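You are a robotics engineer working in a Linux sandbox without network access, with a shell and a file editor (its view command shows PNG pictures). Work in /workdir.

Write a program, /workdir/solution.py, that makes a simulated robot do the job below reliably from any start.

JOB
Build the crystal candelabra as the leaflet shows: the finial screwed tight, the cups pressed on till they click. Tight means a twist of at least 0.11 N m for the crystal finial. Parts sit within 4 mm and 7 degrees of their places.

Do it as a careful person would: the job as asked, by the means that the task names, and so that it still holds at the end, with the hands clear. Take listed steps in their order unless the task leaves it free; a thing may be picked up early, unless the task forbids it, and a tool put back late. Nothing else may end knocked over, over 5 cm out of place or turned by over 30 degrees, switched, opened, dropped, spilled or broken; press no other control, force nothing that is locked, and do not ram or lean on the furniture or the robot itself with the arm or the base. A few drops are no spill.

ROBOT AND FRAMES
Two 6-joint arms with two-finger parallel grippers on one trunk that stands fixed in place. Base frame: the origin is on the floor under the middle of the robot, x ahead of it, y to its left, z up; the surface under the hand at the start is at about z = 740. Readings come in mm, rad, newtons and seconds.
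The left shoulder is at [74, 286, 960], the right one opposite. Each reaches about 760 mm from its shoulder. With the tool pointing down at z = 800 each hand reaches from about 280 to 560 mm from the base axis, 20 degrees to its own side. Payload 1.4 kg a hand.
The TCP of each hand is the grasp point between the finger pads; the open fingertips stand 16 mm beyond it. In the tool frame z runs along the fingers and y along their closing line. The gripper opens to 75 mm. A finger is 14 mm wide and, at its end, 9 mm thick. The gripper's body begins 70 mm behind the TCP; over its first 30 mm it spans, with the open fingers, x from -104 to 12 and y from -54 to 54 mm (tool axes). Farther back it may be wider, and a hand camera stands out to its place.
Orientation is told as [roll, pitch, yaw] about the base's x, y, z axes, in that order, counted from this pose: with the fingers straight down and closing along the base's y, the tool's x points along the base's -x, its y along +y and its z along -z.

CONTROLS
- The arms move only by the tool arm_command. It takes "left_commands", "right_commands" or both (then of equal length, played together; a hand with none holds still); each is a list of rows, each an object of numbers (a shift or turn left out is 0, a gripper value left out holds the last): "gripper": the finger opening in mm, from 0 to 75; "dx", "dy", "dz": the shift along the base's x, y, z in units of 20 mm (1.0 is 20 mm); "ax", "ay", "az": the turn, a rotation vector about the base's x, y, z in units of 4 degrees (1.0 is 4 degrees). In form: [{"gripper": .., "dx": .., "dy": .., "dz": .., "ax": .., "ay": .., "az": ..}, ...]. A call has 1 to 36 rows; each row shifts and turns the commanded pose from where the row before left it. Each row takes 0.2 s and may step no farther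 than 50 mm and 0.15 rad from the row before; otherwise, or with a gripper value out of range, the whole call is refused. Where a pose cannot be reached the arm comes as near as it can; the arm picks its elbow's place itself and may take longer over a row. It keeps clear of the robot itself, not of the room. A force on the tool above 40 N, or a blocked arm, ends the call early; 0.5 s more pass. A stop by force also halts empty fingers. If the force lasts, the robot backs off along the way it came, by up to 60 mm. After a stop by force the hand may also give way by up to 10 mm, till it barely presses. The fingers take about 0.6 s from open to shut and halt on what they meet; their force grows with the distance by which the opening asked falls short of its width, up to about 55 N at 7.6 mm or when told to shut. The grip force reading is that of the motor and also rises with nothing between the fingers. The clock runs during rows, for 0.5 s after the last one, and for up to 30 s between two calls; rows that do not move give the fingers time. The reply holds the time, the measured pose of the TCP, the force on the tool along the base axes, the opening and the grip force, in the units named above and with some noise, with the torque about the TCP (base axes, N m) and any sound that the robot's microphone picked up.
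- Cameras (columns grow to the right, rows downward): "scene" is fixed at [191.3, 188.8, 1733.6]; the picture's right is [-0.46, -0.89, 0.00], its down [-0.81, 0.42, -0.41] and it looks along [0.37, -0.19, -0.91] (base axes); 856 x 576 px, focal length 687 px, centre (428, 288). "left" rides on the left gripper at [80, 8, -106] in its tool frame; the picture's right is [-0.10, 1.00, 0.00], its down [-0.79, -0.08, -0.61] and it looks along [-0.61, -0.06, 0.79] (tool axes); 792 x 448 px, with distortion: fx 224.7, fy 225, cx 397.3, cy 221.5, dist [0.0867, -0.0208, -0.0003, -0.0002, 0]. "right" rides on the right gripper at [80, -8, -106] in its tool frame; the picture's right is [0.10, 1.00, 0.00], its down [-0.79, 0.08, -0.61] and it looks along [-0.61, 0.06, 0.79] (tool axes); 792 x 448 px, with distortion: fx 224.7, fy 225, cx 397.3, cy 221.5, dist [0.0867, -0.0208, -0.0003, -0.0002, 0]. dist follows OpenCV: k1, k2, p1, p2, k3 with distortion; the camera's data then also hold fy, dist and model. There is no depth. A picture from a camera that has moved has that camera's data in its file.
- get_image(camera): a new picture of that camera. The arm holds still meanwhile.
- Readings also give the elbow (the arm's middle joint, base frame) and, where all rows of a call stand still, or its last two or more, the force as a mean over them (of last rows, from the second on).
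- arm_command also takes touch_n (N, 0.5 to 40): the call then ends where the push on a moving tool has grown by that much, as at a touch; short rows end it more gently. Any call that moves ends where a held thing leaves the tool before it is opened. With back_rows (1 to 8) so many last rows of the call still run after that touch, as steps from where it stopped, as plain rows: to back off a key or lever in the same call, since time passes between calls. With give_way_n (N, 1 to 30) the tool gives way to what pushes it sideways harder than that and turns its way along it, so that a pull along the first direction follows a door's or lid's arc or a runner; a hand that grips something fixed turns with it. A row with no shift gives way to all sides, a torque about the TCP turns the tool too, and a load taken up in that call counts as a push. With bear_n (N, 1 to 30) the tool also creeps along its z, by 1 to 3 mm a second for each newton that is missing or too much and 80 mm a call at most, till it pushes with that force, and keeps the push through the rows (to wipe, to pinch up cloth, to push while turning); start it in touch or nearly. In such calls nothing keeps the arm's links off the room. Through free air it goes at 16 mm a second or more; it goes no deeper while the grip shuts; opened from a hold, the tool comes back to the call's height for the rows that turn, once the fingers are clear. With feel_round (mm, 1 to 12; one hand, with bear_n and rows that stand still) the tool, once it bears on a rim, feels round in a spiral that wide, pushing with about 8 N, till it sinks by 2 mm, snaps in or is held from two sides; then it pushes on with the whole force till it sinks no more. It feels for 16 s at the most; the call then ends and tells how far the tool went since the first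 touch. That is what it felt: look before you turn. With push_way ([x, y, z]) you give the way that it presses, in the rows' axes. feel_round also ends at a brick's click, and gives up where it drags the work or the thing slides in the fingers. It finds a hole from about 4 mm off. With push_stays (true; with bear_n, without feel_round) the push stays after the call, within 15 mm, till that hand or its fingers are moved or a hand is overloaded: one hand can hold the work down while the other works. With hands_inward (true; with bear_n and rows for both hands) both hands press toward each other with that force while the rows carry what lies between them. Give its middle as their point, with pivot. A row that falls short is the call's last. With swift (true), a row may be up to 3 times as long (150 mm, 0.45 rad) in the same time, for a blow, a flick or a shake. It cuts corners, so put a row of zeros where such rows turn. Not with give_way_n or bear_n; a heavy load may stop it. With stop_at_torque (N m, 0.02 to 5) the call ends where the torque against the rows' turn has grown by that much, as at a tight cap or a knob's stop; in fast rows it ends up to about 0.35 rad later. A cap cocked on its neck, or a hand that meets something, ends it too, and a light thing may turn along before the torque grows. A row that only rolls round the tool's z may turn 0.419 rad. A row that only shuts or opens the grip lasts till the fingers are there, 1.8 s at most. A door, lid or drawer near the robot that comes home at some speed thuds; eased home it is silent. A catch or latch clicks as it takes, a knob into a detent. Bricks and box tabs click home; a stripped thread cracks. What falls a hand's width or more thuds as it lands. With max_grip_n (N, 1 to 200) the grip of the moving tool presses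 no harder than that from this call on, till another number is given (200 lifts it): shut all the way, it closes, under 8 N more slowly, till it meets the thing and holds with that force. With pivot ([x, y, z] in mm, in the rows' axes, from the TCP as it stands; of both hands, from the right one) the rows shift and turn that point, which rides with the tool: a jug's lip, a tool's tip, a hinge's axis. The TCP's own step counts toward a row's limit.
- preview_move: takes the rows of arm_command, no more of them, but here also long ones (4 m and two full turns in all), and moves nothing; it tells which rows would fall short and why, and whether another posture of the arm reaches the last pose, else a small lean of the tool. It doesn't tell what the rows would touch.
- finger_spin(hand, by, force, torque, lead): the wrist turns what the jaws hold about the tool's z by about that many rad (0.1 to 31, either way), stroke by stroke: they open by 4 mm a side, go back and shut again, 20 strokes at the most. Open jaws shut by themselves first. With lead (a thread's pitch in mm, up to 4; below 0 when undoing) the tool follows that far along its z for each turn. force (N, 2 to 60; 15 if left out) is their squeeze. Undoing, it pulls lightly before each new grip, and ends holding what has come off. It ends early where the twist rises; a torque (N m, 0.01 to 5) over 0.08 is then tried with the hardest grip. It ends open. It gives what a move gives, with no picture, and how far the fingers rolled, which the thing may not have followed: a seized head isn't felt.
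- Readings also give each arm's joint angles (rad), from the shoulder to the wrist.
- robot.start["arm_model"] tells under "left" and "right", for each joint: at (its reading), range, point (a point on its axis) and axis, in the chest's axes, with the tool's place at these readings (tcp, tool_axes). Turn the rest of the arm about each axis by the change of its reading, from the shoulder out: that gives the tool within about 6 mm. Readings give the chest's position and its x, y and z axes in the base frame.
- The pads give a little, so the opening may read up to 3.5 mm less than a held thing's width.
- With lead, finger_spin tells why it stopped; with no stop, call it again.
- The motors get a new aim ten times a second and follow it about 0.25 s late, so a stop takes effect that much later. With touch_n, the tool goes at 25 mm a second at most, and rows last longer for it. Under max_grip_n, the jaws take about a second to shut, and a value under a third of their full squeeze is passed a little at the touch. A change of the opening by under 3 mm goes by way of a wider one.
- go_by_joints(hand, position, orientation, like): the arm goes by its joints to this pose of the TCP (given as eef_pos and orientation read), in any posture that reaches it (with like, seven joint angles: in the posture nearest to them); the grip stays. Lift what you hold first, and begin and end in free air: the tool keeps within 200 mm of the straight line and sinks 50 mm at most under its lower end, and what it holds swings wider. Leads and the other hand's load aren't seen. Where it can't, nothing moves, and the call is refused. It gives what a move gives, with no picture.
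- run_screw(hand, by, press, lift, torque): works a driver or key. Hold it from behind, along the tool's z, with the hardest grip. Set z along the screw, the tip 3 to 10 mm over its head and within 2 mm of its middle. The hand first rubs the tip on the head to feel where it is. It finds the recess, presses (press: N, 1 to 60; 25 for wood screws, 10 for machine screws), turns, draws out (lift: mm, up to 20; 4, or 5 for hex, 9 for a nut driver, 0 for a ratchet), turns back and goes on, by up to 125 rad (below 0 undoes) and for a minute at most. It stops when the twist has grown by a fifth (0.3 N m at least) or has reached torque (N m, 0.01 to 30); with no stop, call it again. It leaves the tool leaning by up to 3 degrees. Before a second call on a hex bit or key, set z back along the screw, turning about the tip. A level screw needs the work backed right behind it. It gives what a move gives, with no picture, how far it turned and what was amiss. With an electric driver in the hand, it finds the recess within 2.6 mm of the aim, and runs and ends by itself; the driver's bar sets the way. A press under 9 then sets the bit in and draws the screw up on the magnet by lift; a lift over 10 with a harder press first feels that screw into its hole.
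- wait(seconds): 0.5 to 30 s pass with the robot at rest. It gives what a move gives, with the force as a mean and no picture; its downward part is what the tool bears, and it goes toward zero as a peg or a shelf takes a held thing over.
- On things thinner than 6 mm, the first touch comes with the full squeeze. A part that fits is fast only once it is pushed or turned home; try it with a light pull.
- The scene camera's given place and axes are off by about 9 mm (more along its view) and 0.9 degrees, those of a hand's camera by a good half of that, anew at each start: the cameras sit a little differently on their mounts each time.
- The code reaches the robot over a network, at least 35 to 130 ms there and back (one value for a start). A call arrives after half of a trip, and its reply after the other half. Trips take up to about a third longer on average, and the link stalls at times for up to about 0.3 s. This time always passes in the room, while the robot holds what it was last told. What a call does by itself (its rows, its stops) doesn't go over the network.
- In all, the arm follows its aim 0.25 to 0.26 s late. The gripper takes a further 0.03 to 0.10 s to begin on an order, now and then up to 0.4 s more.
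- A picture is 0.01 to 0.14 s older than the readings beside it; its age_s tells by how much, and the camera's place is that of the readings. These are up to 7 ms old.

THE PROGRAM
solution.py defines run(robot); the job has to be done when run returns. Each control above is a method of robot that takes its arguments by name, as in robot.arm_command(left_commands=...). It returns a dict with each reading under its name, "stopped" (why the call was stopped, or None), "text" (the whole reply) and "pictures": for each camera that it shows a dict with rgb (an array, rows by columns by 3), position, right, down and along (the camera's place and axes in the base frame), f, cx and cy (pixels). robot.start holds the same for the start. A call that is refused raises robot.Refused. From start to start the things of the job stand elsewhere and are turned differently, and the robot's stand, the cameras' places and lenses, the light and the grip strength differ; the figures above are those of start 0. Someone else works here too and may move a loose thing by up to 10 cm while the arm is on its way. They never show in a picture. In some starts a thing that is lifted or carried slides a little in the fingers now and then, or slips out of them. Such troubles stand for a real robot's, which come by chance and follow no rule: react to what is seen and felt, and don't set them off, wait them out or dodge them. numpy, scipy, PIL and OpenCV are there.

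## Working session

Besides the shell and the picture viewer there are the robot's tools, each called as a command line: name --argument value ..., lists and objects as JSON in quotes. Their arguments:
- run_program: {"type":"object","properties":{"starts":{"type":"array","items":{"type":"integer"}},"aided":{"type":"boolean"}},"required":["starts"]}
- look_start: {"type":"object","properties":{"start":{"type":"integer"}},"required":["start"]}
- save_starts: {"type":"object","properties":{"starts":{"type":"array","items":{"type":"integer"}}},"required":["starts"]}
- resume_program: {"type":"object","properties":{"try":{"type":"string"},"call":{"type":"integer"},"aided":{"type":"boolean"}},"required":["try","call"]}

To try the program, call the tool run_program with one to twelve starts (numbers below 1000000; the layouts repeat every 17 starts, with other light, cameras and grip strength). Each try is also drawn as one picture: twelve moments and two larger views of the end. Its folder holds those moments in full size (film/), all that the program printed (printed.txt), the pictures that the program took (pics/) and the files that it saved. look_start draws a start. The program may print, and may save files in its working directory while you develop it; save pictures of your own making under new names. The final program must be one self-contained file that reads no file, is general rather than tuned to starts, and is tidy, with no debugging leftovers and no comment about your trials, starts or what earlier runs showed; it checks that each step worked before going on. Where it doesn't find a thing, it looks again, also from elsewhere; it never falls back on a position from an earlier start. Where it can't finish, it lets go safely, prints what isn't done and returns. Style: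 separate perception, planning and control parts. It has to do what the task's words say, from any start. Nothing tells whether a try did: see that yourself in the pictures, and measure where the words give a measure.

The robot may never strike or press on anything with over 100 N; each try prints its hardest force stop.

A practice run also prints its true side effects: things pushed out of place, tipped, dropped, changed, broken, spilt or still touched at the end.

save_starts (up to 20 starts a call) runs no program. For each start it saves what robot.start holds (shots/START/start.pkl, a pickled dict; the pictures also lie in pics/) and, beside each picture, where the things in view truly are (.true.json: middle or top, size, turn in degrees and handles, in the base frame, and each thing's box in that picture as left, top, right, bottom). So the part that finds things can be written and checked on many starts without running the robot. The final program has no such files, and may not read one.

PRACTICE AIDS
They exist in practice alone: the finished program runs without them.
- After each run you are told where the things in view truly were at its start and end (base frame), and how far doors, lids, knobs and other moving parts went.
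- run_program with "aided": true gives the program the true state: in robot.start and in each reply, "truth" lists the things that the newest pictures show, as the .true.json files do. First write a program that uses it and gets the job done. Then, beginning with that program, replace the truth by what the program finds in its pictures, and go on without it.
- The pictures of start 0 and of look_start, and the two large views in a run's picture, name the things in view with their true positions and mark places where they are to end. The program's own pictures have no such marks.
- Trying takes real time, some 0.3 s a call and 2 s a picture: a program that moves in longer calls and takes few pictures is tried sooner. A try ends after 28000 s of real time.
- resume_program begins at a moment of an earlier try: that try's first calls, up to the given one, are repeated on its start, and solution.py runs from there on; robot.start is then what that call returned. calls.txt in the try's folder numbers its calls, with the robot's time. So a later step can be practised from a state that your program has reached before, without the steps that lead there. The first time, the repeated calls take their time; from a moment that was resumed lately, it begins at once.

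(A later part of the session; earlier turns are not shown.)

```bash
cd /workdir; cat src/30_fit.py; cat brief.py devhook.py stage.py plan.py
```

```text
# ======================================================================= perception

# How much it counts against an edge that the same colour goes on beyond it.
SAME_COLOUR = {'dark': 0.97, 'pale': 0.3}


def step_up(value, low, high):
    return np.clip((value - low) / (high - low), 0, 1)


class View:
    """One picture, with the body that stands for its camera and those that cover part of it."""

    def __init__(self, picture, camera):
        self.camera, self.covers = camera, []
        self.rgb = picture['rgb'].astype(np.float32)
        self.size = np.array(self.rgb.shape[1::-1])
        self.focal = np.array([picture['f'], picture.get('fy', picture['f'])])
        self.middle = np.array([picture['cx'], picture['cy']]) - 0.5
        self.lens = np.array(picture.get('dist', np.zeros(5)), float)
        self.colours = self._classify()

    def _classify(self):
        """For each of the kit's colours, how well each pixel matches it, from 0 to 1.

        Odd is whatever stands out from its surroundings.
        """
        smooth = cv2.GaussianBlur(self.rgb, (0, 0), 0.6) + 3
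        red, green, blue = np.moveaxis(np.log(smooth), 2, 0)
        warm, purple, light = red - blue, (red + blue) / 2 - green, smooth.max(axis=2)
        pale = (light < 245) & (np.abs(purple) < 0.12) & (warm < 0.4) & (warm > -0.15)
        pale &= light >= np.percentile(light[pale], 75) if pale.any() else False
        white = np.median(light[pale]) if pale.any() else 180.0
        if pale.any():
            warm = warm - np.clip(np.median(warm[pale]), 0.05, 0.3)
            purple = purple - np.clip(np.median(purple[pale]), -0.08, 0.03)
        glare = step_up(light, 235, 250)
        black = step_up(light / white, 0.2, 0.13)
        felt = step_up(purple, 0.1, 0.2) * step_up(warm, 0.3, 0.15) * step_up(warm, -0.6, -0.45)
        dim = step_up(light / white, 0.55, 0.4) * step_up(np.abs(warm), 0.4, 0.25) * (1 - felt)
        coarse = cv2.resize(np.uint8(self.rgb), tuple(self.size // 4), interpolation=cv2.INTER_AREA)
        around = cv2.resize(cv2.medianBlur(coarse, 19), tuple(self.size)).astype(np.float32)
        return {
            'odd': step_up(np.abs(np.log((smooth + 7) / (around + 10))).max(axis=2), 0.08, 0.25),
            'felt': felt,
            'gold': np.maximum(step_up(warm, 0.45, 0.7) * step_up(purple, 0.08, 0.0), 0.4 * glare),
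            'wood': step_up(warm, 0.25, 0.45) * step_up(purple, 0.12, 0.04),
            'pink': step_up(purple, 0.2, 0.32) * step_up(warm, 0.15, 0.3),
            'dark': np.maximum(dim, black),
            'pale': step_up(purple, 0.22, 0.12) * step_up(warm, 0.5, 0.3),
        }

    def project(self, points):
        """Pixels of world points; far outside the picture for points beyond the lens's field."""
        local = unplace(self.camera.world, points)
        depth = np.maximum(local[..., 2], 1e-3)
        x, y = local[..., 0] / depth, local[..., 1] / depth
        square = x * x + y * y
        k1, k2, p1, p2 = self.lens[:4]
        gain = 1 + square * (k1 + k2 * square)
        pixels = np.stack([x * gain + 2 * p1 * x * y + p2 * (square + 2 * x * x),
                           y * gain + 2 * p2 * x * y + p1 * (square + 2 * y * y)], -1)
        return np.where(square[..., None] < 3.3, pixels * self.focal + self.middle, -1e4)

    def pixel_rates(self, points):
        """How the pixels change with the points: an array of 2 x 3 matrices."""
        base = self.project(points)
        return np.stack([self.project(points + 0.01 * axis) - base for axis in np.eye(3)], -1) * 100

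    def rays(self, pixels):
        matrix = np.array([[self.focal[0], 0, self.middle[0]], [0, self.focal[1], self.middle[1]],
                           [0, 0, 1]])
        flat = cv2.undistortPointsIter(np.array(pixels, float).reshape(-1, 1, 2), matrix, self.lens,
                                       None, None, (cv2.TERM_CRITERIA_COUNT, 20, 0))[:, 0]
        return np.c_[flat, np.ones(len(flat))] @ self.camera.world[:3, :3].T

    def on_level(self, pixels, height):
        rays = self.rays(pixels)
        eye = self.camera.position
        return eye + rays * ((height - eye[2]) / np.minimum(rays[:, 2], -1e-3))[:, None]

    def shows(self, pixels, border=3):
        return ((pixels > border) & (pixels < self.size - 1 - border)).all(axis=-1)

    def read(self, image, pixels):
        """The image's values at the pixels, an array of rows by columns by 2."""
        pixels = pixels.astype(np.float32)
        return cv2.remap(image, pixels[..., 0], pixels[..., 1], cv2.INTER_LINEAR,
                         borderMode=cv2.BORDER_REPLICATE)

    def hidden(self, points, bodies, owners=None):
        bodies = [None if body is self.camera else body for body in [*bodies, *self.covers]]
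        return behind(self.camera.position, points, bodies, owners)


def behind(viewpoint, points, bodies, owners=None):
    """Which of the points lie behind one of the bodies. Owners tells whose point each is."""
    hidden = np.zeros(len(points), bool)
    distance = np.linalg.norm(points - viewpoint, axis=1)
    for index, body in enumerate(bodies):
        if body is None:
            continue
        frame = body.world
        eye, local = unplace(frame, viewpoint), unplace(frame, points)
        rays = (local - eye) / distance[:, None]
        own = owners == index if owners is not None else np.zeros(len(points), bool)
        for solid in body.solids:
            if solid.hollow:
                continue
            offset = solid.centre - eye
            along = np.clip(rays @ offset, 0, distance)
            near = offset @ offset - 2 * along * (rays @ offset) + along ** 2
            near = (near < (solid.radius + 3) ** 2) & ~hidden
            for chosen, grow in ((near & own, -0.3), (near & ~own, 1.2)):
                if chosen.any():
                    ends = local[chosen] - rays[chosen] * (1.0 if grow < 0 else 6.0)
                    hidden[chosen] = solid.hides(eye, ends, grow)
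    return hidden


class Outline:
    """The edges that a view should show of the bodies, as points with normals in the picture."""

    def __init__(self, view, bodies, others=(), spacing=3.5, clear=False):
        self.view, self.bodies = view, list(bodies)
        rows, self.solids = [np.zeros((0, 11))], []
        for index, body in enumerate(self.bodies):
            frame = body.world
            eye = unplace(frame, view.camera.position)
            for solid in body.solids:
                if solid.slack is None:
                    continue
                away = max(np.linalg.norm(solid.centre - eye), 60)
                parts = solid.outline(eye, spacing * away / view.focal[0])
                labels = np.tile((index, len(self.solids)), (len(parts[0]), 1))
                self.solids.append(solid)
                rows.append(np.c_[place(frame, parts[0]), parts[1] @ frame[:3, :3].T,
                                  parts[2] @ frame[:3, :3].T, labels])
        rows = np.vstack(rows)
        rows = rows[view.shows(view.project(rows[:, :3]))]
        if not clear:
            rows = rows[~view.hidden(rows[:, :3], self.bodies + list(others), rows[:, 9])]
        self.points, self.owner, self.solid = rows[:, :3], *rows[:, 9:].T.astype(int)
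        self.pixels, rates = view.project(self.points), view.pixel_rates(self.points)
        self.normal = unit(np.einsum('nij,nj->ni', rates, rows[:, 3:6])[:, ::-1] * (1, -1))
        self.rate = np.einsum('ni,nij->nj', self.normal, rates)
        side = np.einsum('nj,nj->n', self.rate, rows[:, 6:9])
        self.normal[side < 0] *= -1
        self.rate[side < 0] *= -1
        self.rim = side != 0
        slack = np.array([self.solids[k].slack for k in self.solid])
        self.noise = np.hypot(0.4, slack * np.linalg.norm(self.rate, axis=1))
        self.colour = np.array([self.solids[k].colour or '' for k in self.solid])
        self.frames = [body.world for body in self.bodies]
        self.found = self.trust = self.weights = None

    def evidence(self, reach):
        """Offsets along the normals, and how much each looks like the edge that is sought."""
        offsets = np.arange(-reach - 1, reach + 1.01, 0.5)
        if not len(self.points):
            return offsets[2:-2], *np.zeros((2, 0, len(offsets) - 4))
        line = self.pixels[:, None] + offsets[:, None] * self.normal[:, None]
        beside = 1.3 * self.normal[:, None, ::-1] * (1, -1)
        profile = sum(self.view.read(self.view.rgb, line + k * beside) for k in (-1, 0, 1)) / 3
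        change = np.linalg.norm(profile[:, 3:] - profile[:, :-3], axis=2)
        contrast = (change[:, 1:] + change[:, :-1]) / 2
        level = 5 + 0.06 * profile[:, 2:-2].mean(axis=2)
        trust = contrast ** 2 / (contrast ** 2 + level ** 2)
        trust *= np.sqrt(contrast / (contrast.max(axis=1, keepdims=True) + 1e-6))
        line = line[:, 2:-2]
        for colour, match in self.view.colours.items():
            chosen = (self.colour == colour) & self.rim
            if chosen.any():
                depth = 1.8 * self.normal[chosen, None]
                inside = self.view.read(match, line[chosen] - depth)
                outside = self.view.read(match, line[chosen] + depth)
                goes_on = SAME_COLOUR.get(colour, 0.6) * outside * inside
                trust[chosen] *= (0.1 + 0.9 * inside) * (1 - goes_on)
        return offsets[2:-2], contrast, trust * self.view.shows(line, 1)

    def search(self, reach, keep=4):
        """Finds the best few edges across each point."""
        offsets, contrast, trust = self.evidence(reach)
        before, here, after = contrast[:, :-2], contrast[:, 1:-1], contrast[:, 2:]
        trust = trust[:, 1:-1] * ((here > before) & (here >= after))
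        curvature = np.minimum(before - 2 * here + after, -1e-6)
        peak = offsets[1:-1] + 0.25 * (before - after) / curvature
        best = np.argsort(-trust, axis=1)[:, :keep]
        self.found = np.clip(np.take_along_axis(peak, best, 1), -reach, reach)
        self.trust = np.take_along_axis(trust, best, 1)

    def misfit(self, blur):
        """With the bodies where they are now: the points, their pixel errors and their weights."""
        points = self.points.copy()
        for index, body in enumerate(self.bodies):
            chosen = self.owner == index
            points[chosen] = place(body.world @ inverse(self.frames[index]), points[chosen])
        moved = np.einsum('ni,ni->n', self.view.project(points) - self.pixels, self.normal)
        errors = self.found - moved[:, None]
        odds = self.trust * np.exp(-0.5 * errors ** 2 / (blur ** 2 + self.noise[:, None] ** 2))
        total = odds.sum(axis=1) + 1e-12
        return points, (odds * errors).sum(axis=1) / total, total / (total + 0.15)

    def jacobian(self, points, body):
        """How the points' pixels move across the edges with a step of the body."""
        sign = np.array([body in other.lineage() for other in self.bodies], float)[self.owner]
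        sign -= body in self.view.camera.lineage()
        return sign[:, None] * np.c_[self.rate, np.cross(points - body.position, self.rate)]

    def settle(self):
        """Notes how well the picture bears out each point, with the bodies where they are now."""
        self.weights = self.misfit(0.6)[2]

    def quality(self):
        return self.weights.sum() / (len(self.weights) + 1)

    def support(self, body):
        """The share of the body's expected edges that the picture bears out, and their number."""
        weights = self.weights[self.owner == self.bodies.index(body)]
        return (weights.mean() if len(weights) else 0.0), len(weights)


def freedom(shift, lean_deg=0.0, yaw_deg=0.0, lift=None):
    """How far a body may be from where it is thought to be, as one standard deviation."""
    lift = shift if lift is None else lift
    return np.maximum([shift, shift, lift, lean_deg * DEG, lean_deg * DEG, yaw_deg * DEG], 1e-5)


def fit(views, bodies, loose, reaches=(7, 3), others=(), clear=False):
    """Moves the loose bodies until the outlines match the views. Returns the outlines.

    The others only hide things. With clear, nothing does.
    """
    start = {body: body.local for body in loose}
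    prior = np.concatenate(list(loose.values())) ** -2.0
    for reach in reaches:
        outlines = [Outline(view, bodies, others, clear=clear) for view in views]
        for outline in outlines:
            outline.search(reach)
        for blur in np.geomspace(reach / 2, max(reach / 8, 0.5), 6):
            drift = [difference(body.world, (body.parent.world if body.parent else np.eye(4))
                                @ start[body]) for body in loose]
            matrix, vector = np.diag(prior), -prior * np.concatenate(drift)
            for outline in outlines:
                points, errors, weights = outline.misfit(blur)
                jacobian = np.hstack([outline.jacobian(points, body) for body in loose])
                weighted = jacobian.T * weights / (3 * outline.noise ** 2 + blur ** 2)
                matrix += weighted @ jacobian
                vector += weighted @ errors
            steps = np.linalg.solve(matrix, vector).reshape(-1, 6)
            for body, step in sorted(zip(loose, steps), key=lambda pair: -len(pair[0].lineage())):
                body.world = stepped(body.world, step)
    for body, deviation in zip(loose, np.sqrt(np.diag(np.linalg.inv(matrix))).reshape(-1, 6)):
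        body.doubt = deviation
    for outline in outlines:
        outline.settle()
    return outlines


def mean_support(outlines, body):
    """How well all the views together bear the body out, from 0 to 1."""
    shares, counts = np.array([outline.support(body) for outline in outlines]).T
    return shares @ counts / (counts.sum() + 8)


def verdict(outlines, body):
    """1 if the views show the body, -1 if they show that it is not there, 0 if they can't tell."""
    shares, counts = np.array([outline.support(body) for outline in outlines]).T
    if counts.sum() < 16:
        return 0
    usual = np.array([max(outline.quality(), 0.55) for outline in outlines])
    ratio = shares @ counts / (usual @ counts)
    return 1 if ratio > 0.72 else -1 if ratio < 0.58 else 0


def choose_guess(views, body, guesses, slack, others):
    """Fits the body from each guess at its pose, leaves it at the best and returns its support.

    The first guess is the expected one. It stands unless another is clearly better.
    """
    results = []
    for guess in guesses:
        body.local = guess
        support = mean_support(fit(views, [body], {body: slack}, (9, 4), others), body)
        results.append((support + 0.04 * (not results), body.local))
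        if results[0][0] > 0.72:
            break
    support, body.local = max(results, key=first)
    return support
import sys,re
# compact view of a dev.log: brief.py RUN FROM TO (call numbers)
run,a,b=sys.argv[1],int(sys.argv[2]),int(sys.argv[3]); cur=0
import glob
for l in open(glob.glob(f'/workdir/runs/{run}*/dev.log')[0] if '_' in run else run):
< truncated lines 295-299 >
...' not in l:
        if not any(k in l for k in sys.argv[4:]) and sys.argv[4:]: continue
        l=re.sub(r' \+-\[.*?\]','',l)
    elif l.startswith('  LOOK'): l=re.sub(r' cpu\S+| d\[.*?\]','',l)
    if a<=cur<=b: print(re.sub(r' +',' ',l.rstrip()))
import os,pickle,time,json,traceback,glob,sys
import numpy as np, cv2
import app
from app import *
np.set_printoptions(precision=1,suppress=True,linewidth=200)
U=np.r_[1,1,1,DEG,DEG,DEG]
S=dict(pics={},calls=0,truth=None,looks=0,b=None,t0=time.time())
LOG=None
def log(*a):
    print(*a,file=LOG,flush=True)
def say(*a):
    print(*a); log('##',*a)
app.print=say
S['aim']={}
_play=Arm.play
def play(self,aims,*a,**k):
    S['aim'][self.side]=aims[-1]; return _play(self,aims,*a,**k)
Arm.play=play
class Spy:
    def __init__(s,r): s.r=r; s.start=r.start; s.Refused=r.Refused; S['truth']=r.start.get('truth')
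    def __getattr__(s,name):
        f=getattr(s.r,name)
        def call(**k):
            rep=f(**k); S['calls']+=1
            if rep.get('truth'): S['truth']=rep['truth']
            if name!='get_image':
                for h in('left','right'):
                    if h+'_commands' in k or k.get('hand')==h or name=='wait':
                        rows=k.get(h+'_commands',[]); d=np.array([[r.get(x,0) for x in('dx','dy','dz','ax','ay','az')] for r in rows]).reshape(-1,6).sum(0)*np.repeat([20,4],3)
                        arm=[a for a in S['b'].arms if a.side==h][0] if S['b'] else None
                        rd=pose(rep[h+'_eef_pos'],Rotation.from_euler('xyz',rep[h+'_orientation']).as_matrix()@FINGERS_DOWN)
                        log(f"{S['calls']} t{rep['t']} {h[0]} n{len(rows)} d{d} at{rd[:3,3]} lag{difference(rd,S['aim'].get(h,rd))/U} F{rep[h+'_contact_force']} T{rep[h+'_ft_torque']} w{rep[h+'_width']} g{rep[h+'_grip_force']}",{a:b for a,b in k.items() if 'commands' not in a} or '',rep['stopped'] or '',[l for l in rep['text'].split('\n') if not l.startswith(('t:','left_','right_','chest')) and 'joints allow' not in l] or '')
                S.setdefault('replies',[]).append((S['calls'],k,{a:b for a,b in rep.items() if a!='pictures'}))
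            return rep
        return call
def paint(o,k=2):
    im=cv2.resize(o.view.rgb.astype(np.uint8),None,fx=k,fy=k,interpolation=cv2.INTER_CUBIC)
    pts,e,w=o.misfit(.6)
    for (u,v),ww in zip(o.view.project(pts),w): cv2.circle(im,(int((u+.5)*k*8-4),int((v+.5)*k*8-4)),7,(0,255,0) if ww>.4 else (255,60,60),-1,cv2.LINE_AA,3)
    return im[::-1,::-1]
KEY={'foot':'foot','crown':'crown'}
def true_err(body,foot):
    T=S['truth']
    if not T or foot is None: return ''
    f=[t for t in T if 'foot' in t['name']]; c=[t for t in T if body.name in t['name']]
    if not f or not c: return ''
    mine=place(body.world,UP*body.kind.height/2)-place(foot.world,UP*90)
    t=min(c,key=lambda t:np.linalg.norm(np.subtract(t['centre'],f[0]['centre'])-mine))
    return f"err{mine-np.subtract(t['centre'],f[0]['centre'])} true{t['centre']} tilt{t['tilt']} yaw{t['yaw']}"
def dump(obj,path):
    b=S['b']; r=b.link.robot; rd=b.link.readings; b.link.robot=None; b.link.readings={k:v for k,v in rd.items() if k!='pictures'}
    class P(pickle.Pickler):
        def persistent_id(s,o):
            if isinstance(o,Kind): return [k for k,v in vars(app).items() if v is o][0]
            if isinstance(o,(Lathe,Hull)):
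                for k,v in vars(app).items():
                    if isinstance(v,Kind) and any(o is x for x in v.solids): return (k,[o is x for x in v.solids].index(True))
    with open(path,'wb') as f: P(f).dump(obj)
    b.link.robot=r; b.link.readings=rd
def load(path):
    class Q(pickle.Unpickler):
        def find_class(s,m,n): return type('Stance',(),{}) if n=='Stance' else super().find_class(m,n)
        def persistent_load(s,p):
            if isinstance(p,str): return getattr(app,p)
            L=getattr(app,p[0]).solids; return L[min(p[1],len(L)-1)]
    obj=Q(open(path,'rb')).load()
    b=obj[0] if isinstance(obj,tuple) else obj
    if 'kit' not in b.scene.__dict__:
        sc=b.scene; old=sc.__dict__.pop('things'); sc.kit=list(old); sc.missing=[]; sc.refuted=[]
        for k in (FOOT,RACK)+LEAFLET_ORDER:
            for _ in range(k.count-sum(t.kind is k for t in old)): sc.kit.append(k.body(np.eye(4))); sc.missing.append(sc.kit[-1])
        sc.kit.sort(key=lambda t:((FOOT,RACK)+LEAFLET_ORDER).index(t.kind))
        sc.foot,sc.rack,sc.crown=(next(t for t in sc.kit if t.kind is k) for k in (FOOT,RACK,CROWN))
        sc.seats,sc.holes=leaflet_seats(sc.foot,sc.crown),rack_holes(sc.rack); b.worker=b.arms[1]; b.tours=1; b.seat=sc.seats[0]
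        for t in sc.kit: t.fixed=t.kind in (FINIAL,CUP) and t.parent in (sc.foot,sc.crown)
    for t in b.scene.kit: t.solids=list(t.kind.solids)
    for a in b.arms: a.__dict__.setdefault('tried',[])
    b.scene.__dict__.setdefault('upset',set()); b.link.__dict__.setdefault('clicked',False); b.link.__dict__.setdefault('near_misses',0)
    return obj
_look=Scene.look; _pic=Link.picture
def picture(self,c):
    p=_pic(self,c); S['pics'][c]=dict(p); return p
def look(self,arms,loose=None,*a,**k):
    S['looks']+=1; n=S['looks']; S['pics']={}; pred=[x.gripper.world for x in arms]; before={b:b.local.copy() for b in loose or {}}; t=time.process_time()
    dump((S['b'],arms,loose,a,k,S['truth']),f'looks/{n:03d}.pkl')
    out=_look(self,arms,loose,*a,**k); t=time.process_time()-t
    for c,p in S['pics'].items(): p['rgb']=cv2.imencode('.png',p['rgb'],[cv2.IMWRITE_PNG_COMPRESSION,1])[1]
    pickle.dump((S['pics'],S['truth']),open(f'looks/{n:03d}.pics','wb'))
    cv2.imwrite(f'looks/{n:03d}.jpg',np.vstack([paint(o) for o in out])[...,::-1],[cv2.IMWRITE_JPEG_QUALITY,88])
    log(f"  LOOK {n} cpu{t:.1f}",*[f"{x.side[0]} q{o.misfit(.6)[2].mean():.2f}/{len(o.points)} d{difference(x.gripper.world,p)/U}" for x,o,p in zip(arms,out,pred)])
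    foot=self.foot if self.foot in self.things else None
    low=[f"{t.name.split()[-1]}@{t.position[0]:.0f},{t.position[1]:.0f}:{mean_support(out,t):.2f}/{sum(o.support(t)[1] for o in out)}" for t in self.things if verdict(out,t)<1 and sum(o.support(t)[1] for o in out)>=16]
    if low: log('     LOW',*low)
    for b in loose or {}:
        par=b.parent.world if b.parent else np.eye(4)
        log(f"     {b.name}",*[f"{o.support(b)[0]:.2f}/{o.support(b)[1]}" for o in out],f"moved{difference(b.world,par@before[b])/U} +-{b.doubt/U} at{b.position} lean{lean_of(b.world)/DEG:.1f}",true_err(b,foot) if b is not foot else [ (t['centre'],t['yaw'],t['tilt']) for t in S['truth'] or [] if 'foot' in t['name']])
    return out
def checkpoint(name):
    dump(S['b'],f"state_{S['calls']}_{name}.pkl"); say('checkpoint',name,'call',S['calls'],'t',S['b'].link.readings['t'],'real',round(time.time()-S['t0']))
def resume(robot,run,call):
    f=glob.glob(f'/workdir/runs/{run:03d}_*/state_{call}_*.pkl')[0]; b=load(f); b.link.robot=robot; S['calls']=call; S['b']=b
    if 'left_eef_pos' in robot.start: b.link.readings=robot.start
    b.link.heard=[]
    for a in b.arms:
        d=a.deviation
        if 'flanks' not in d.__dict__:
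            import scipy.linalg
            d.flanks=np.zeros(3); d.state=np.r_[d.BACKLASH,d.state]; d.covariance=scipy.linalg.block_diag(np.diag(d.LASTING[:3]**2),d.covariance)
    return b
def main(robot):
    global LOG
    LOG=open('dev.log','w'); os.makedirs('looks',exist_ok=True); Scene.look=look; Link.picture=picture; S['t0']=time.time()
    g={}; exec(open('/workdir/plan.py').read(),g)
    try: g['go'](Spy(robot))
    except Exception: say(traceback.format_exc())
    finally:
        pickle.dump(S.get('replies',[]),open('replies.pkl','wb'))
        if S['b']: checkpoint('end')

def wrap(cls,name,pre=None,post=None):
    f=getattr(cls,name)
    def g(self,*a,**k):
        if pre: pre(self,*a,**k)
        r=f(self,*a,**k)
        if post: post(self,r,*a,**k)
        return r
    setattr(cls,name,g)
def _init(self,r,*a): S['b']=self
wrap(Builder,'__init__',post=_init)
def _fill(self,r,seat):
    dump(self,f"state_{S['calls']}_{seat.kind.name.split()[-1]}.pkl")
    log('##',seat.kind.name.split()[-1],self.worker.side[0],f"t{S.get('tilt',0):.0f} c{S['calls']} {self.link.readings['t']:.0f}s in{S.get('in')}")
wrap(Builder,'complete',post=_fill)
def _stock(self,r,views,least,fallen): log('## stock',[t.name for t in self.missing],[(t.name.split()[-1],t.position.round().tolist(),round(lean_of(t.world)/DEG)) for t in S['missing'] if t not in self.missing])
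def _stock0(self,views,least,fallen):
    S['missing']=list(self.missing); keep=[(v.rgb,v.colours) for v in views]
    for v in views: v.rgb=v.rgb.astype(np.uint8); v.colours=None
    dump((S['b'],views,least,fallen,S['truth']),f"looks/stock_{S['calls']}.pkl")
    for v,k in zip(views,keep): v.rgb,v.colours=k
wrap(Scene,'take_stock',_stock0,_stock)
def _e0(self,arm,part,seat): S['in']=S['calls']; S['tilt']=yaw_and_tilt(inverse(part.local))[1]/DEG; log('## enter')
def _e1(self,r,arm,part,seat): S['in']=S['calls']-S['in']; log('## entered',part.position-seat.point(seat.depth))
wrap(Builder,'enter',_e0,_e1)
wrap(Builder,'recover',pre=lambda self,n:dump(self,f"state_{S['calls']}_trouble.pkl"))
wrap(Handler,'locate',pre=lambda self,arm,part:log('## pick',part.name,part.position,'lean',round(lean_of(part.world)/DEG),arm.side,np.degrees(yaw_and_tilt(arm.gripper.world))))
wrap(Handler,'grasp',pre=lambda self,t:t.rough and say('NIP',t.part.name,t.part.position[:2].round(),'lean',round(lean_of(t.part.world)/DEG),t.arm.side[0],np.degrees(yaw_and_tilt(t.poses[-1])).round(),'roll',round(np.arcsin(t.poses[-1][2,1])/DEG),'skew',round(np.arcsin(t.poses[-1][:3,1]@t.part.world[:3,2])/DEG)))
wrap(Handler,'set_down',pre=lambda self,arm:self.held_by(arm) and say('set down',self.held_by(arm).name,'held at',round(yaw_and_tilt(inverse(self.held_by(arm).local))[1]/DEG)))
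wrap(Builder,'crown_turn',post=lambda self,r,*a,**k:log('## twist',round(r/DEG,1)))
wrap(Scene,'follow',pre=lambda self,v,t:S.update(was=t.position.copy()),post=lambda self,r,v,t:(say if r and np.linalg.norm(S['was']-t.position)>8 else log)('follow',t.name,S['was'],r,t.position))

# ---- deliberate drops for practice
def let_fall(arm,aims,share,*a,**k):
    n=max(1,int(round(share*len(aims)))); b=S['b']; part=b.held_by(arm)
    steps=[difference(q,p)/np.repeat([20,4*DEG],3) for p,q in zip([arm.aim]+aims,aims)][:n+2]
    rows=[dict(zip(('dx','dy','dz','ax','ay','az'),map(float,s))) for s in steps]
    rows[min(n,len(rows)-1)]['gripper']=float(part.kind.width+9)
    b.link.command(**{arm.side+'_commands':rows}); b.link.command(**{arm.side+'_commands':[{'gripper':0.0}]})
    arm.aim=aims[len(rows)-1]; arm.refresh(); say('LET FALL',part.name,arm.gripper.position)
    b.link.readings=dict(b.link.readings,text=b.link.readings['text']+'\nthe held thing left the tool')
    raise Trouble('the held thing left the tool (practice)')
def arm_falls(when):
    """when: dict kind -> list of shares (or None) for successive carries"""
    inner=Arm.play; _travel=Handler.travel
    def travel(self,arm,*a,**k):
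        p=self.held_by(arm); S['fall']=when[p.kind].pop(0) if p and when.get(p.kind) else None
        S['faller']=arm
        try: return _travel(self,arm,*a,**k)
        finally: S['fall']=None
    def play(self,aims,*a,**k):
        if S.get('fall') is not None and self is S['faller']: return let_fall(self,aims,S['fall'])
        return inner(self,aims,*a,**k)
    Handler.travel=travel; Arm.play=play
def all_truth():
    return S.setdefault('all',{})

def teleport(arm,hand):
    reading,angles=arm._solve(hand); assert angles is not None
    rd=arm.link.readings=dict(arm.link.readings); s=arm.side
    rd[s+'_eef_pos']=reading[:3,3]; rd[s+'_orientation']=Rotation.from_matrix(reading[:3,:3]@FINGERS_DOWN).as_euler('xyz')
    q=np.array(rd[s+'_joint angles'],float); q[arm.chain.used]=angles; rd[s+'_joint angles']=q; arm.aim=reading; arm.refresh()
def revive(views):
    for v in views: v.rgb=v.rgb.astype(np.float32); v.colours=v._classify()
    return views
# practice only: the robot itself first puts some parts close to the foot
from devhook import *
def stage(b,kind,lying,rng,used):
    sc=b.scene; part=min(sc.spares(kind),key=lambda t:np.linalg.norm(t.position[:2]))
    b.seat=sc.seat_for(part); b.pick_up(b.plan_taking([part])); arm=b.worker
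    held=yaw_and_tilt(inverse(part.local))[1]; sp=Space(sc,arm,kind.width+10,[part])
    for k in range(6000):
        if k%60==0: r=rng.uniform(78,102); a=(rng.uniform(-125,-88) if rng.uniform()<.6 else rng.uniform(-215,-125))*DEG
        spot=sc.foot.position+heading(a)*r; spot[2]=sc.level
        if any(np.linalg.norm(spot-u)<75 for u in used): continue
        yaw=bearing(arm,spot)+rng.uniform(-108,108)*DEG
        tilt=max(held-90*DEG,-36*DEG) if lying else held
        hand=pose(rotation=tool_axes(yaw,tilt)); hand=shifted(hand,spot-kind.middle(hand@part.local))
        hand=raised(hand,(0,0,10,22)[k%60//15]+sc.level+1.5-min(kind.lowest(hand@part.local),place(hand,FINGERTIPS)[:,2].min()))
        pts=place(hand@part.local,kind.skin)
        if np.hypot(*(pts-sc.foot.position)[:,:2].T).min()<63: continue
        if awkwardness(arm,hand)<2 and sp.strain([raised(hand,55),hand,drawn_back(hand,45)])<5: break
    else:
        say('no staging for',kind.name); b.set_down(arm); return
    b.approach(arm,[raised(hand,55),hand]); b.observe(part,2.5,[arm])
    arm.move([hand],8); arm.set_grip(kind.width+10); sc.lose(part); arm.move([drawn_back(hand,45)],16)
    used.append(spot); say('STAGED',kind.name,spot[:2],'lying' if lying else 'upright')
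def staged_run(robot):
    rng=np.random.default_rng(int(abs(np.sum(robot.start['left_eef_pos'])*1000+np.sum(robot.start['pictures']['left']['rgb'][::9,::9]))))
    b=Builder(robot); b.get_bearings(); b.search(); used=[]
    todo=[(CUP,rng.uniform()<.4),[(DROP,True),(CANDLE,True),(FINIAL,rng.uniform()<.5),(DROP,True)][rng.integers(4)]]
    for kind,lying in todo:
        try: stage(b,kind,lying,rng,used)
        except Trouble as t: say('staging trouble',t); b.withdraw(b.seat); b.set_down(b.worker)
    b.search(); Builder.get_bearings=lambda self:None
    for arm in b.arms: arm.tried=[]
    # forget the staged parts once more when the crown is on, as after a fall
    inner=Builder.complete; state={'done':False}
    def complete(self,seat):
        if seat.kind is FINIAL and not state['done']:
            state['done']=True
            for t in b.scene.things:
                if t.parent is None and t.kind in (CUP,DROP,CANDLE,FINIAL) and np.linalg.norm(t.position-b.scene.foot.position)<135: b.scene.lose(t); b.scene.refuted.pop()
            b.search()
        inner(self,seat)
    Builder.complete=complete
    try: b.build()
    except Impasse as i: say(f'Stopping: {i}.')
    b.stand_down()
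    left=[s.kind.name for s in b.scene.unfinished()]; say('Not done: '+', '.join(left) if left else 'The candelabra is built.')
from devhook import *
import stage
def go(robot):
    stage.staged_run(robot)
```

```bash
cd /workdir; for r in runs/038_*; do echo == $r; cut -c1-230 $r/printed.txt | head -60; done
```

```text
== runs/038_start400
STAGED candle cup [456.9 -81.6] upright
STAGED pink crystal drop [414.2  27.5] lying
NIP pink crystal drop [443.  51.] lean 84 l [-140.  -25.] roll 15 skew 1
set down pink crystal drop held at 59
follow candle cup [ 450.6 -320.1  745.4] True [ 440.3 -255.4  745.4]
A step did not work: the candle cup has been moved.
follow candle cup [ 437.4 -254.6  745.4] True [ 435.7 -228.8  745.4]
A step did not work: the candle cup has been moved.
NIP candle cup [458. -81.] lean 0 r [29. 55.] roll 15 skew 15
set down candle cup held at 55
The candelabra is built.
checkpoint end call 778 t 1488.3 real 4071
== runs/038_start401
STAGED candle cup [392.3   3.1] lying
STAGED crystal finial [441.8 -96.1] lying
A step did not work: the crystal finial is not seen where it was.
A step did not work: the left hand stopped: left hand out of reach, approached as far as the arm can: row 3 (row 3: the arm would meet the robot's body; short by 15.0 mm and 0.0 rad).
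A step did not work: the left hand stopped: left hand out of reach, approached as far as the arm can: row 1 (row 1: the arm would meet the robot's body; short by 5.0 mm and 0.0 rad).
A step did not work: the left hand stopped: left hand out of reach, approached as far as the arm can: row 1 (row 1: the arm would meet the robot's body; short by 5.0 mm and 0.0 rad).
A step did not work: the left hand stopped: left hand out of reach, approached as far as the arm can: row 1 (row 1: the arm would meet the robot's body; short by 5.0 mm and 0.0 rad).
A step did not work: the left hand stopped: left hand out of reach, approached as far as the arm can: row 1 (row 1: the arm would meet the robot's body; short by 5.0 mm and 0.0 rad).
A step did not work: the left hand stopped: left hand out of reach, approached as far as the arm can: row 1 (row 1: the arm would meet the robot's body; short by 4.0 mm and 0.0 rad).
A step did not work: the left hand stopped: left hand out of reach, approached as far as the arm can: row 1 (row 1: the arm would meet the robot's body; short by 5.0 mm and 0.0 rad).
A step did not work: the left hand stopped: left hand out of reach, approached as far as the arm can: row 1 (row 1: the arm would meet the robot's body; short by 5.0 mm and 0.0 rad).
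Stopping: too many steps did not work.
While clearing away: the left hand stopped: left hand out of reach, approached as far as the arm can: row 1 (row 1: the arm would meet the robot's body; short by 5.0 mm and 0.0 rad).
Not done: crystal finial, pink crystal drop, pink crystal drop, pink crystal drop, pink crystal drop, candle cup, candle cup, candle cup, candle cup, white taper candle, white taper candle, white taper candle, white taper candle
checkpoint end call 198 t 412.4 real 1249
== runs/038_start402
STAGED candle cup [403.4 -18.9] lying
STAGED crystal finial [465.  -93.9] upright
NIP crystal finial [481. -86.] lean 0 r [17. 55.] roll 15 skew 15
set down crystal finial held at 54
NIP candle cup [663.  35.] lean 0 l [-44.  55.] roll 0 skew 0
A step did not work: the candle cup is not seen where it was.
NIP candle cup [416. -12.] lean 90 r [39. 55.] roll 0 skew 4
A step did not work: the candle cup has been moved.
NIP candle cup [430.   0.] lean 90 l [-112.  -25.] roll 15 skew -28
A step did not work: the left hand stopped: left hand out of reach, approached as far as the arm can: row 15 (row 15: the arm would meet the other arm; short by 32.0 mm and 0.0 rad).
A step did not work: the left hand stopped: left hand out of reach, approached as far as the arm can: row 2 (row 2: the arm would meet the other arm; short by 10.0 mm and 0.0 rad).
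A step did not work: the left hand stopped: left hand out of reach, approached as far as the arm can: row 1 (row 1: the arm would meet the other arm; short by 4.0 mm and 0.0 rad).
A step did not work: the left hand stopped: left hand out of reach, approached as far as the arm can: row 1 (row 1: the arm would meet the other arm; short by 4.0 mm and 0.0 rad).
A step did not work: the left hand stopped: left hand out of reach, approached as far as the arm can: row 1 (row 1: the arm would meet the other arm; short by 5.0 mm and 0.0 rad).
A step did not work: the left hand stopped: left hand out of reach, approached as far as the arm can: row 1 (row 1: the arm would meet the other arm; short by 4.0 mm and 0.0 rad).
A step did not work: the left hand stopped: left hand out of reach, approached as far as the arm can: row 1 (row 1: the arm would meet the other arm; short by 4.0 mm and 0.0 rad).
Stopping: too many steps did not work.
While clearing away: the left hand stopped: left hand out of reach, approached as far as the arm can: row 1 (row 1: the arm would meet the other arm; short by 4.0 mm and 0.0 rad).
Not done: candle cup, white taper candle, white taper candle, white taper candle, white taper candle
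checkpoint end call 650 t 1287.3 real 3747
== runs/038_start403
STAGED candle cup [478.8 -95.2] upright
STAGED pink crystal drop [420.6  23.2] lying
NIP pink crystal drop [446.  48.] lean 84 r [32. 55.] roll 0 skew -7
set down pink crystal drop held at -30
A step did not work: the right hand stopped: right hand out of reach, approached as far as the arm can: row 18 (row 18: the arm would meet the robot's body; short by 7.0 mm and 0.105 rad).
NIP candle cup [478. -95.] lean 0 r [ 6. 55.] roll 30 skew 30
set down candle cup held at 54
The candelabra is built.
checkpoint end call 778 t 1438.0 real 4077
== runs/038_start404
STAGED candle cup [419.6  28.8] upright
staging trouble the left hand stopped: left hand out of reach, approached as far as the arm can: row 8 (row 8: the arm would meet the other arm; short by 7.0 mm and 0.0 rad)
set down pink crystal drop held at 45
follow rack [ 538.4 -233.8  748.9] True [ 538.9 -204.8  748.9]
follow rack [ 538.9 -204.4  748.9] True [ 538.8 -233.9  748.9]
NIP pink crystal drop [397.  87.] lean 84 l [-84.  45.] roll 0 skew -23
A step did not work: the fingers closed to 0.0 mm on the pink crystal drop.
NIP pink crystal drop [392.  79.] lean 84 l [-55.  45.] roll 0 skew -31
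A step did not work: the left hand stopped: stopped in row 1 (left hand): the held thing left the tool; the commanded pose is now the measured one.
NIP pink crystal drop [392.  79.] lean 84 l [-48.  55.] roll 0 skew -38
A step did not work: the pink crystal drop is not seen where it was.
follow candle cup [420.3  28.7 748.9] True [439.9  44.2 748.9]
NIP pink crystal drop [386.  67.] lean 84 l [-102.  -25.] roll 15 skew 15
set down pink crystal drop held at 63
NIP candle cup [439.  43.] lean 0 l [-54.  55.] roll 0 skew 0
set down candle cup held at 54
NIP white taper candle [649.   3.] lean 90 l [-70.  50.] roll 0 skew 20
A step did not work: the white taper candle is not seen where it was.
follow rack [ 537.8 -235.   748.9] True [ 537.8 -199.5  748.9]
follow rack [ 537.7 -200.2  748.9] True [ 537.3 -233.6  748.9]
The candelabra is built.
checkpoint end call 830 t 1702.5 real 4494
== runs/038_start405
STAGED candle cup [489.4 -89.8] upright
STAGED pink crystal drop [411.6  38.4] lying
NIP pink crystal drop [436.  64.] lean 84 l [-130.  -25.] roll 15 skew -7
set down pink crystal drop held at 57
A step did not work: the right hand does not get to its place.
NIP candle cup [490. -90.] lean 0 r [16. 50.] roll 30 skew 30
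A step did not work: the candle cup has been moved.
NIP candle cup [504. -80.] lean 0 r [-24.  35.] roll 45 skew 45
A step did not work: the candle cup has been moved.
A step did not work: no hand can take the candle cup.
NIP candle cup [490. -90.] lean 0 r [16. 55.] roll 30 skew 30
set down candle cup held at 53
The candelabra is built.
checkpoint end call 801 t 1601.8 real 4355
== runs/038_start406
STAGED candle cup [419.2 -74.9] lying
STAGED crystal finial [ 498.5 -110.9] upright
follow crown [537.6 224.7 741.8] True [507.2 150.1 741.8]
follow crown [507.2 150.1 741.8] True [504.  140.3 741.8]
A step did not work: the left hand stopped: stopped in row 7 (left hand): the held thing left the tool; the commanded pose is now the measured one.
A step did not work: the right hand stopped: stopped in row 4 (left hand): the held thing left the tool; the commanded pose is now the measured one.
NIP crystal finial [ 512. -111.] lean 0 r [-7. 55.] roll 30 skew 30
set down crystal finial held at 54
A step did not work: the right hand does not get to its place.
A step did not work: the right hand does not get to its place.
A step did not work: the crown is not seen where it was.
A step did not work: the crystal finial does not enter.
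set down crystal finial held at 87
A step did not work: the candle cup has been moved.
NIP candle cup [431. -73.] lean 90 r [22. 55.] roll 15 skew 24
A step did not work: the fingers closed to 0.0 mm on the candle cup.
A step did not work: the candle cup has been moved.
A step did not work: the right hand stopped: right hand out of reach, approached as far as the arm can: row 4 (row 4: the arm would meet the robot's body; short by 5.0 mm and 0.0 rad).
NIP candle cup [424. -79.] lean 90 l [24. 55.] roll 0 skew 6
set down candle cup held at 145
A step did not work: the left hand stopped: left hand out of reach, approached as far as the arm can: row 6 (row 6: the arm would meet the robot's body; short by 14.0 mm and 0.0 rad).
set down candle cup held at 145
A step did not work: the candle cup has been moved.
A step did not work: the candle cup has been moved.
set down candle cup held at -41
The candelabra is built.
checkpoint end call 1060 t 2039.7 real 5730
== runs/038_start407
STAGED candle cup [409.4  13.5] lying
STAGED white taper candle [405.8 -75. ] lying
set down pink crystal drop held at 35
NIP candle cup [414.  52.] lean 90 l [-57.  45.] roll 0 skew -90
set down candle cup held at -35
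A step did not work: the candle cup has been moved.
follow rack [ 526.  -247.8  746.1] True [ 599.4 -247.4  746.1]
follow rack [ 599.4 -247.4  746.1] True [ 531.8 -244.2  746.1]
A step did not work: the white taper candle has been moved.
follow rack [ 531.8 -244.2  746.1] True [ 524.3 -248.5  746.1]
NIP white taper candle [641. -15.] lean 90 l [-71.  50.] roll 0 skew 20
A step did not work: the white taper candle is not seen where it was.
NIP white taper candle [ 428. -136.] lean 90 r [-68. -25.] roll 15 skew -1
set down white taper candle held at -115
follow rack [ 523.9 -247.5  746.1] True [ 525.1 -221.5  746.1]
A step did not work: no hand can take the white taper candle.
follow rack [ 524.7 -221.2  746.1] True [ 524.1 -247.4  746.1]
A step did not work: the right hand does not get to its place.
The candelabra is built.
checkpoint end call 975 t 2001.0 real 5796
```

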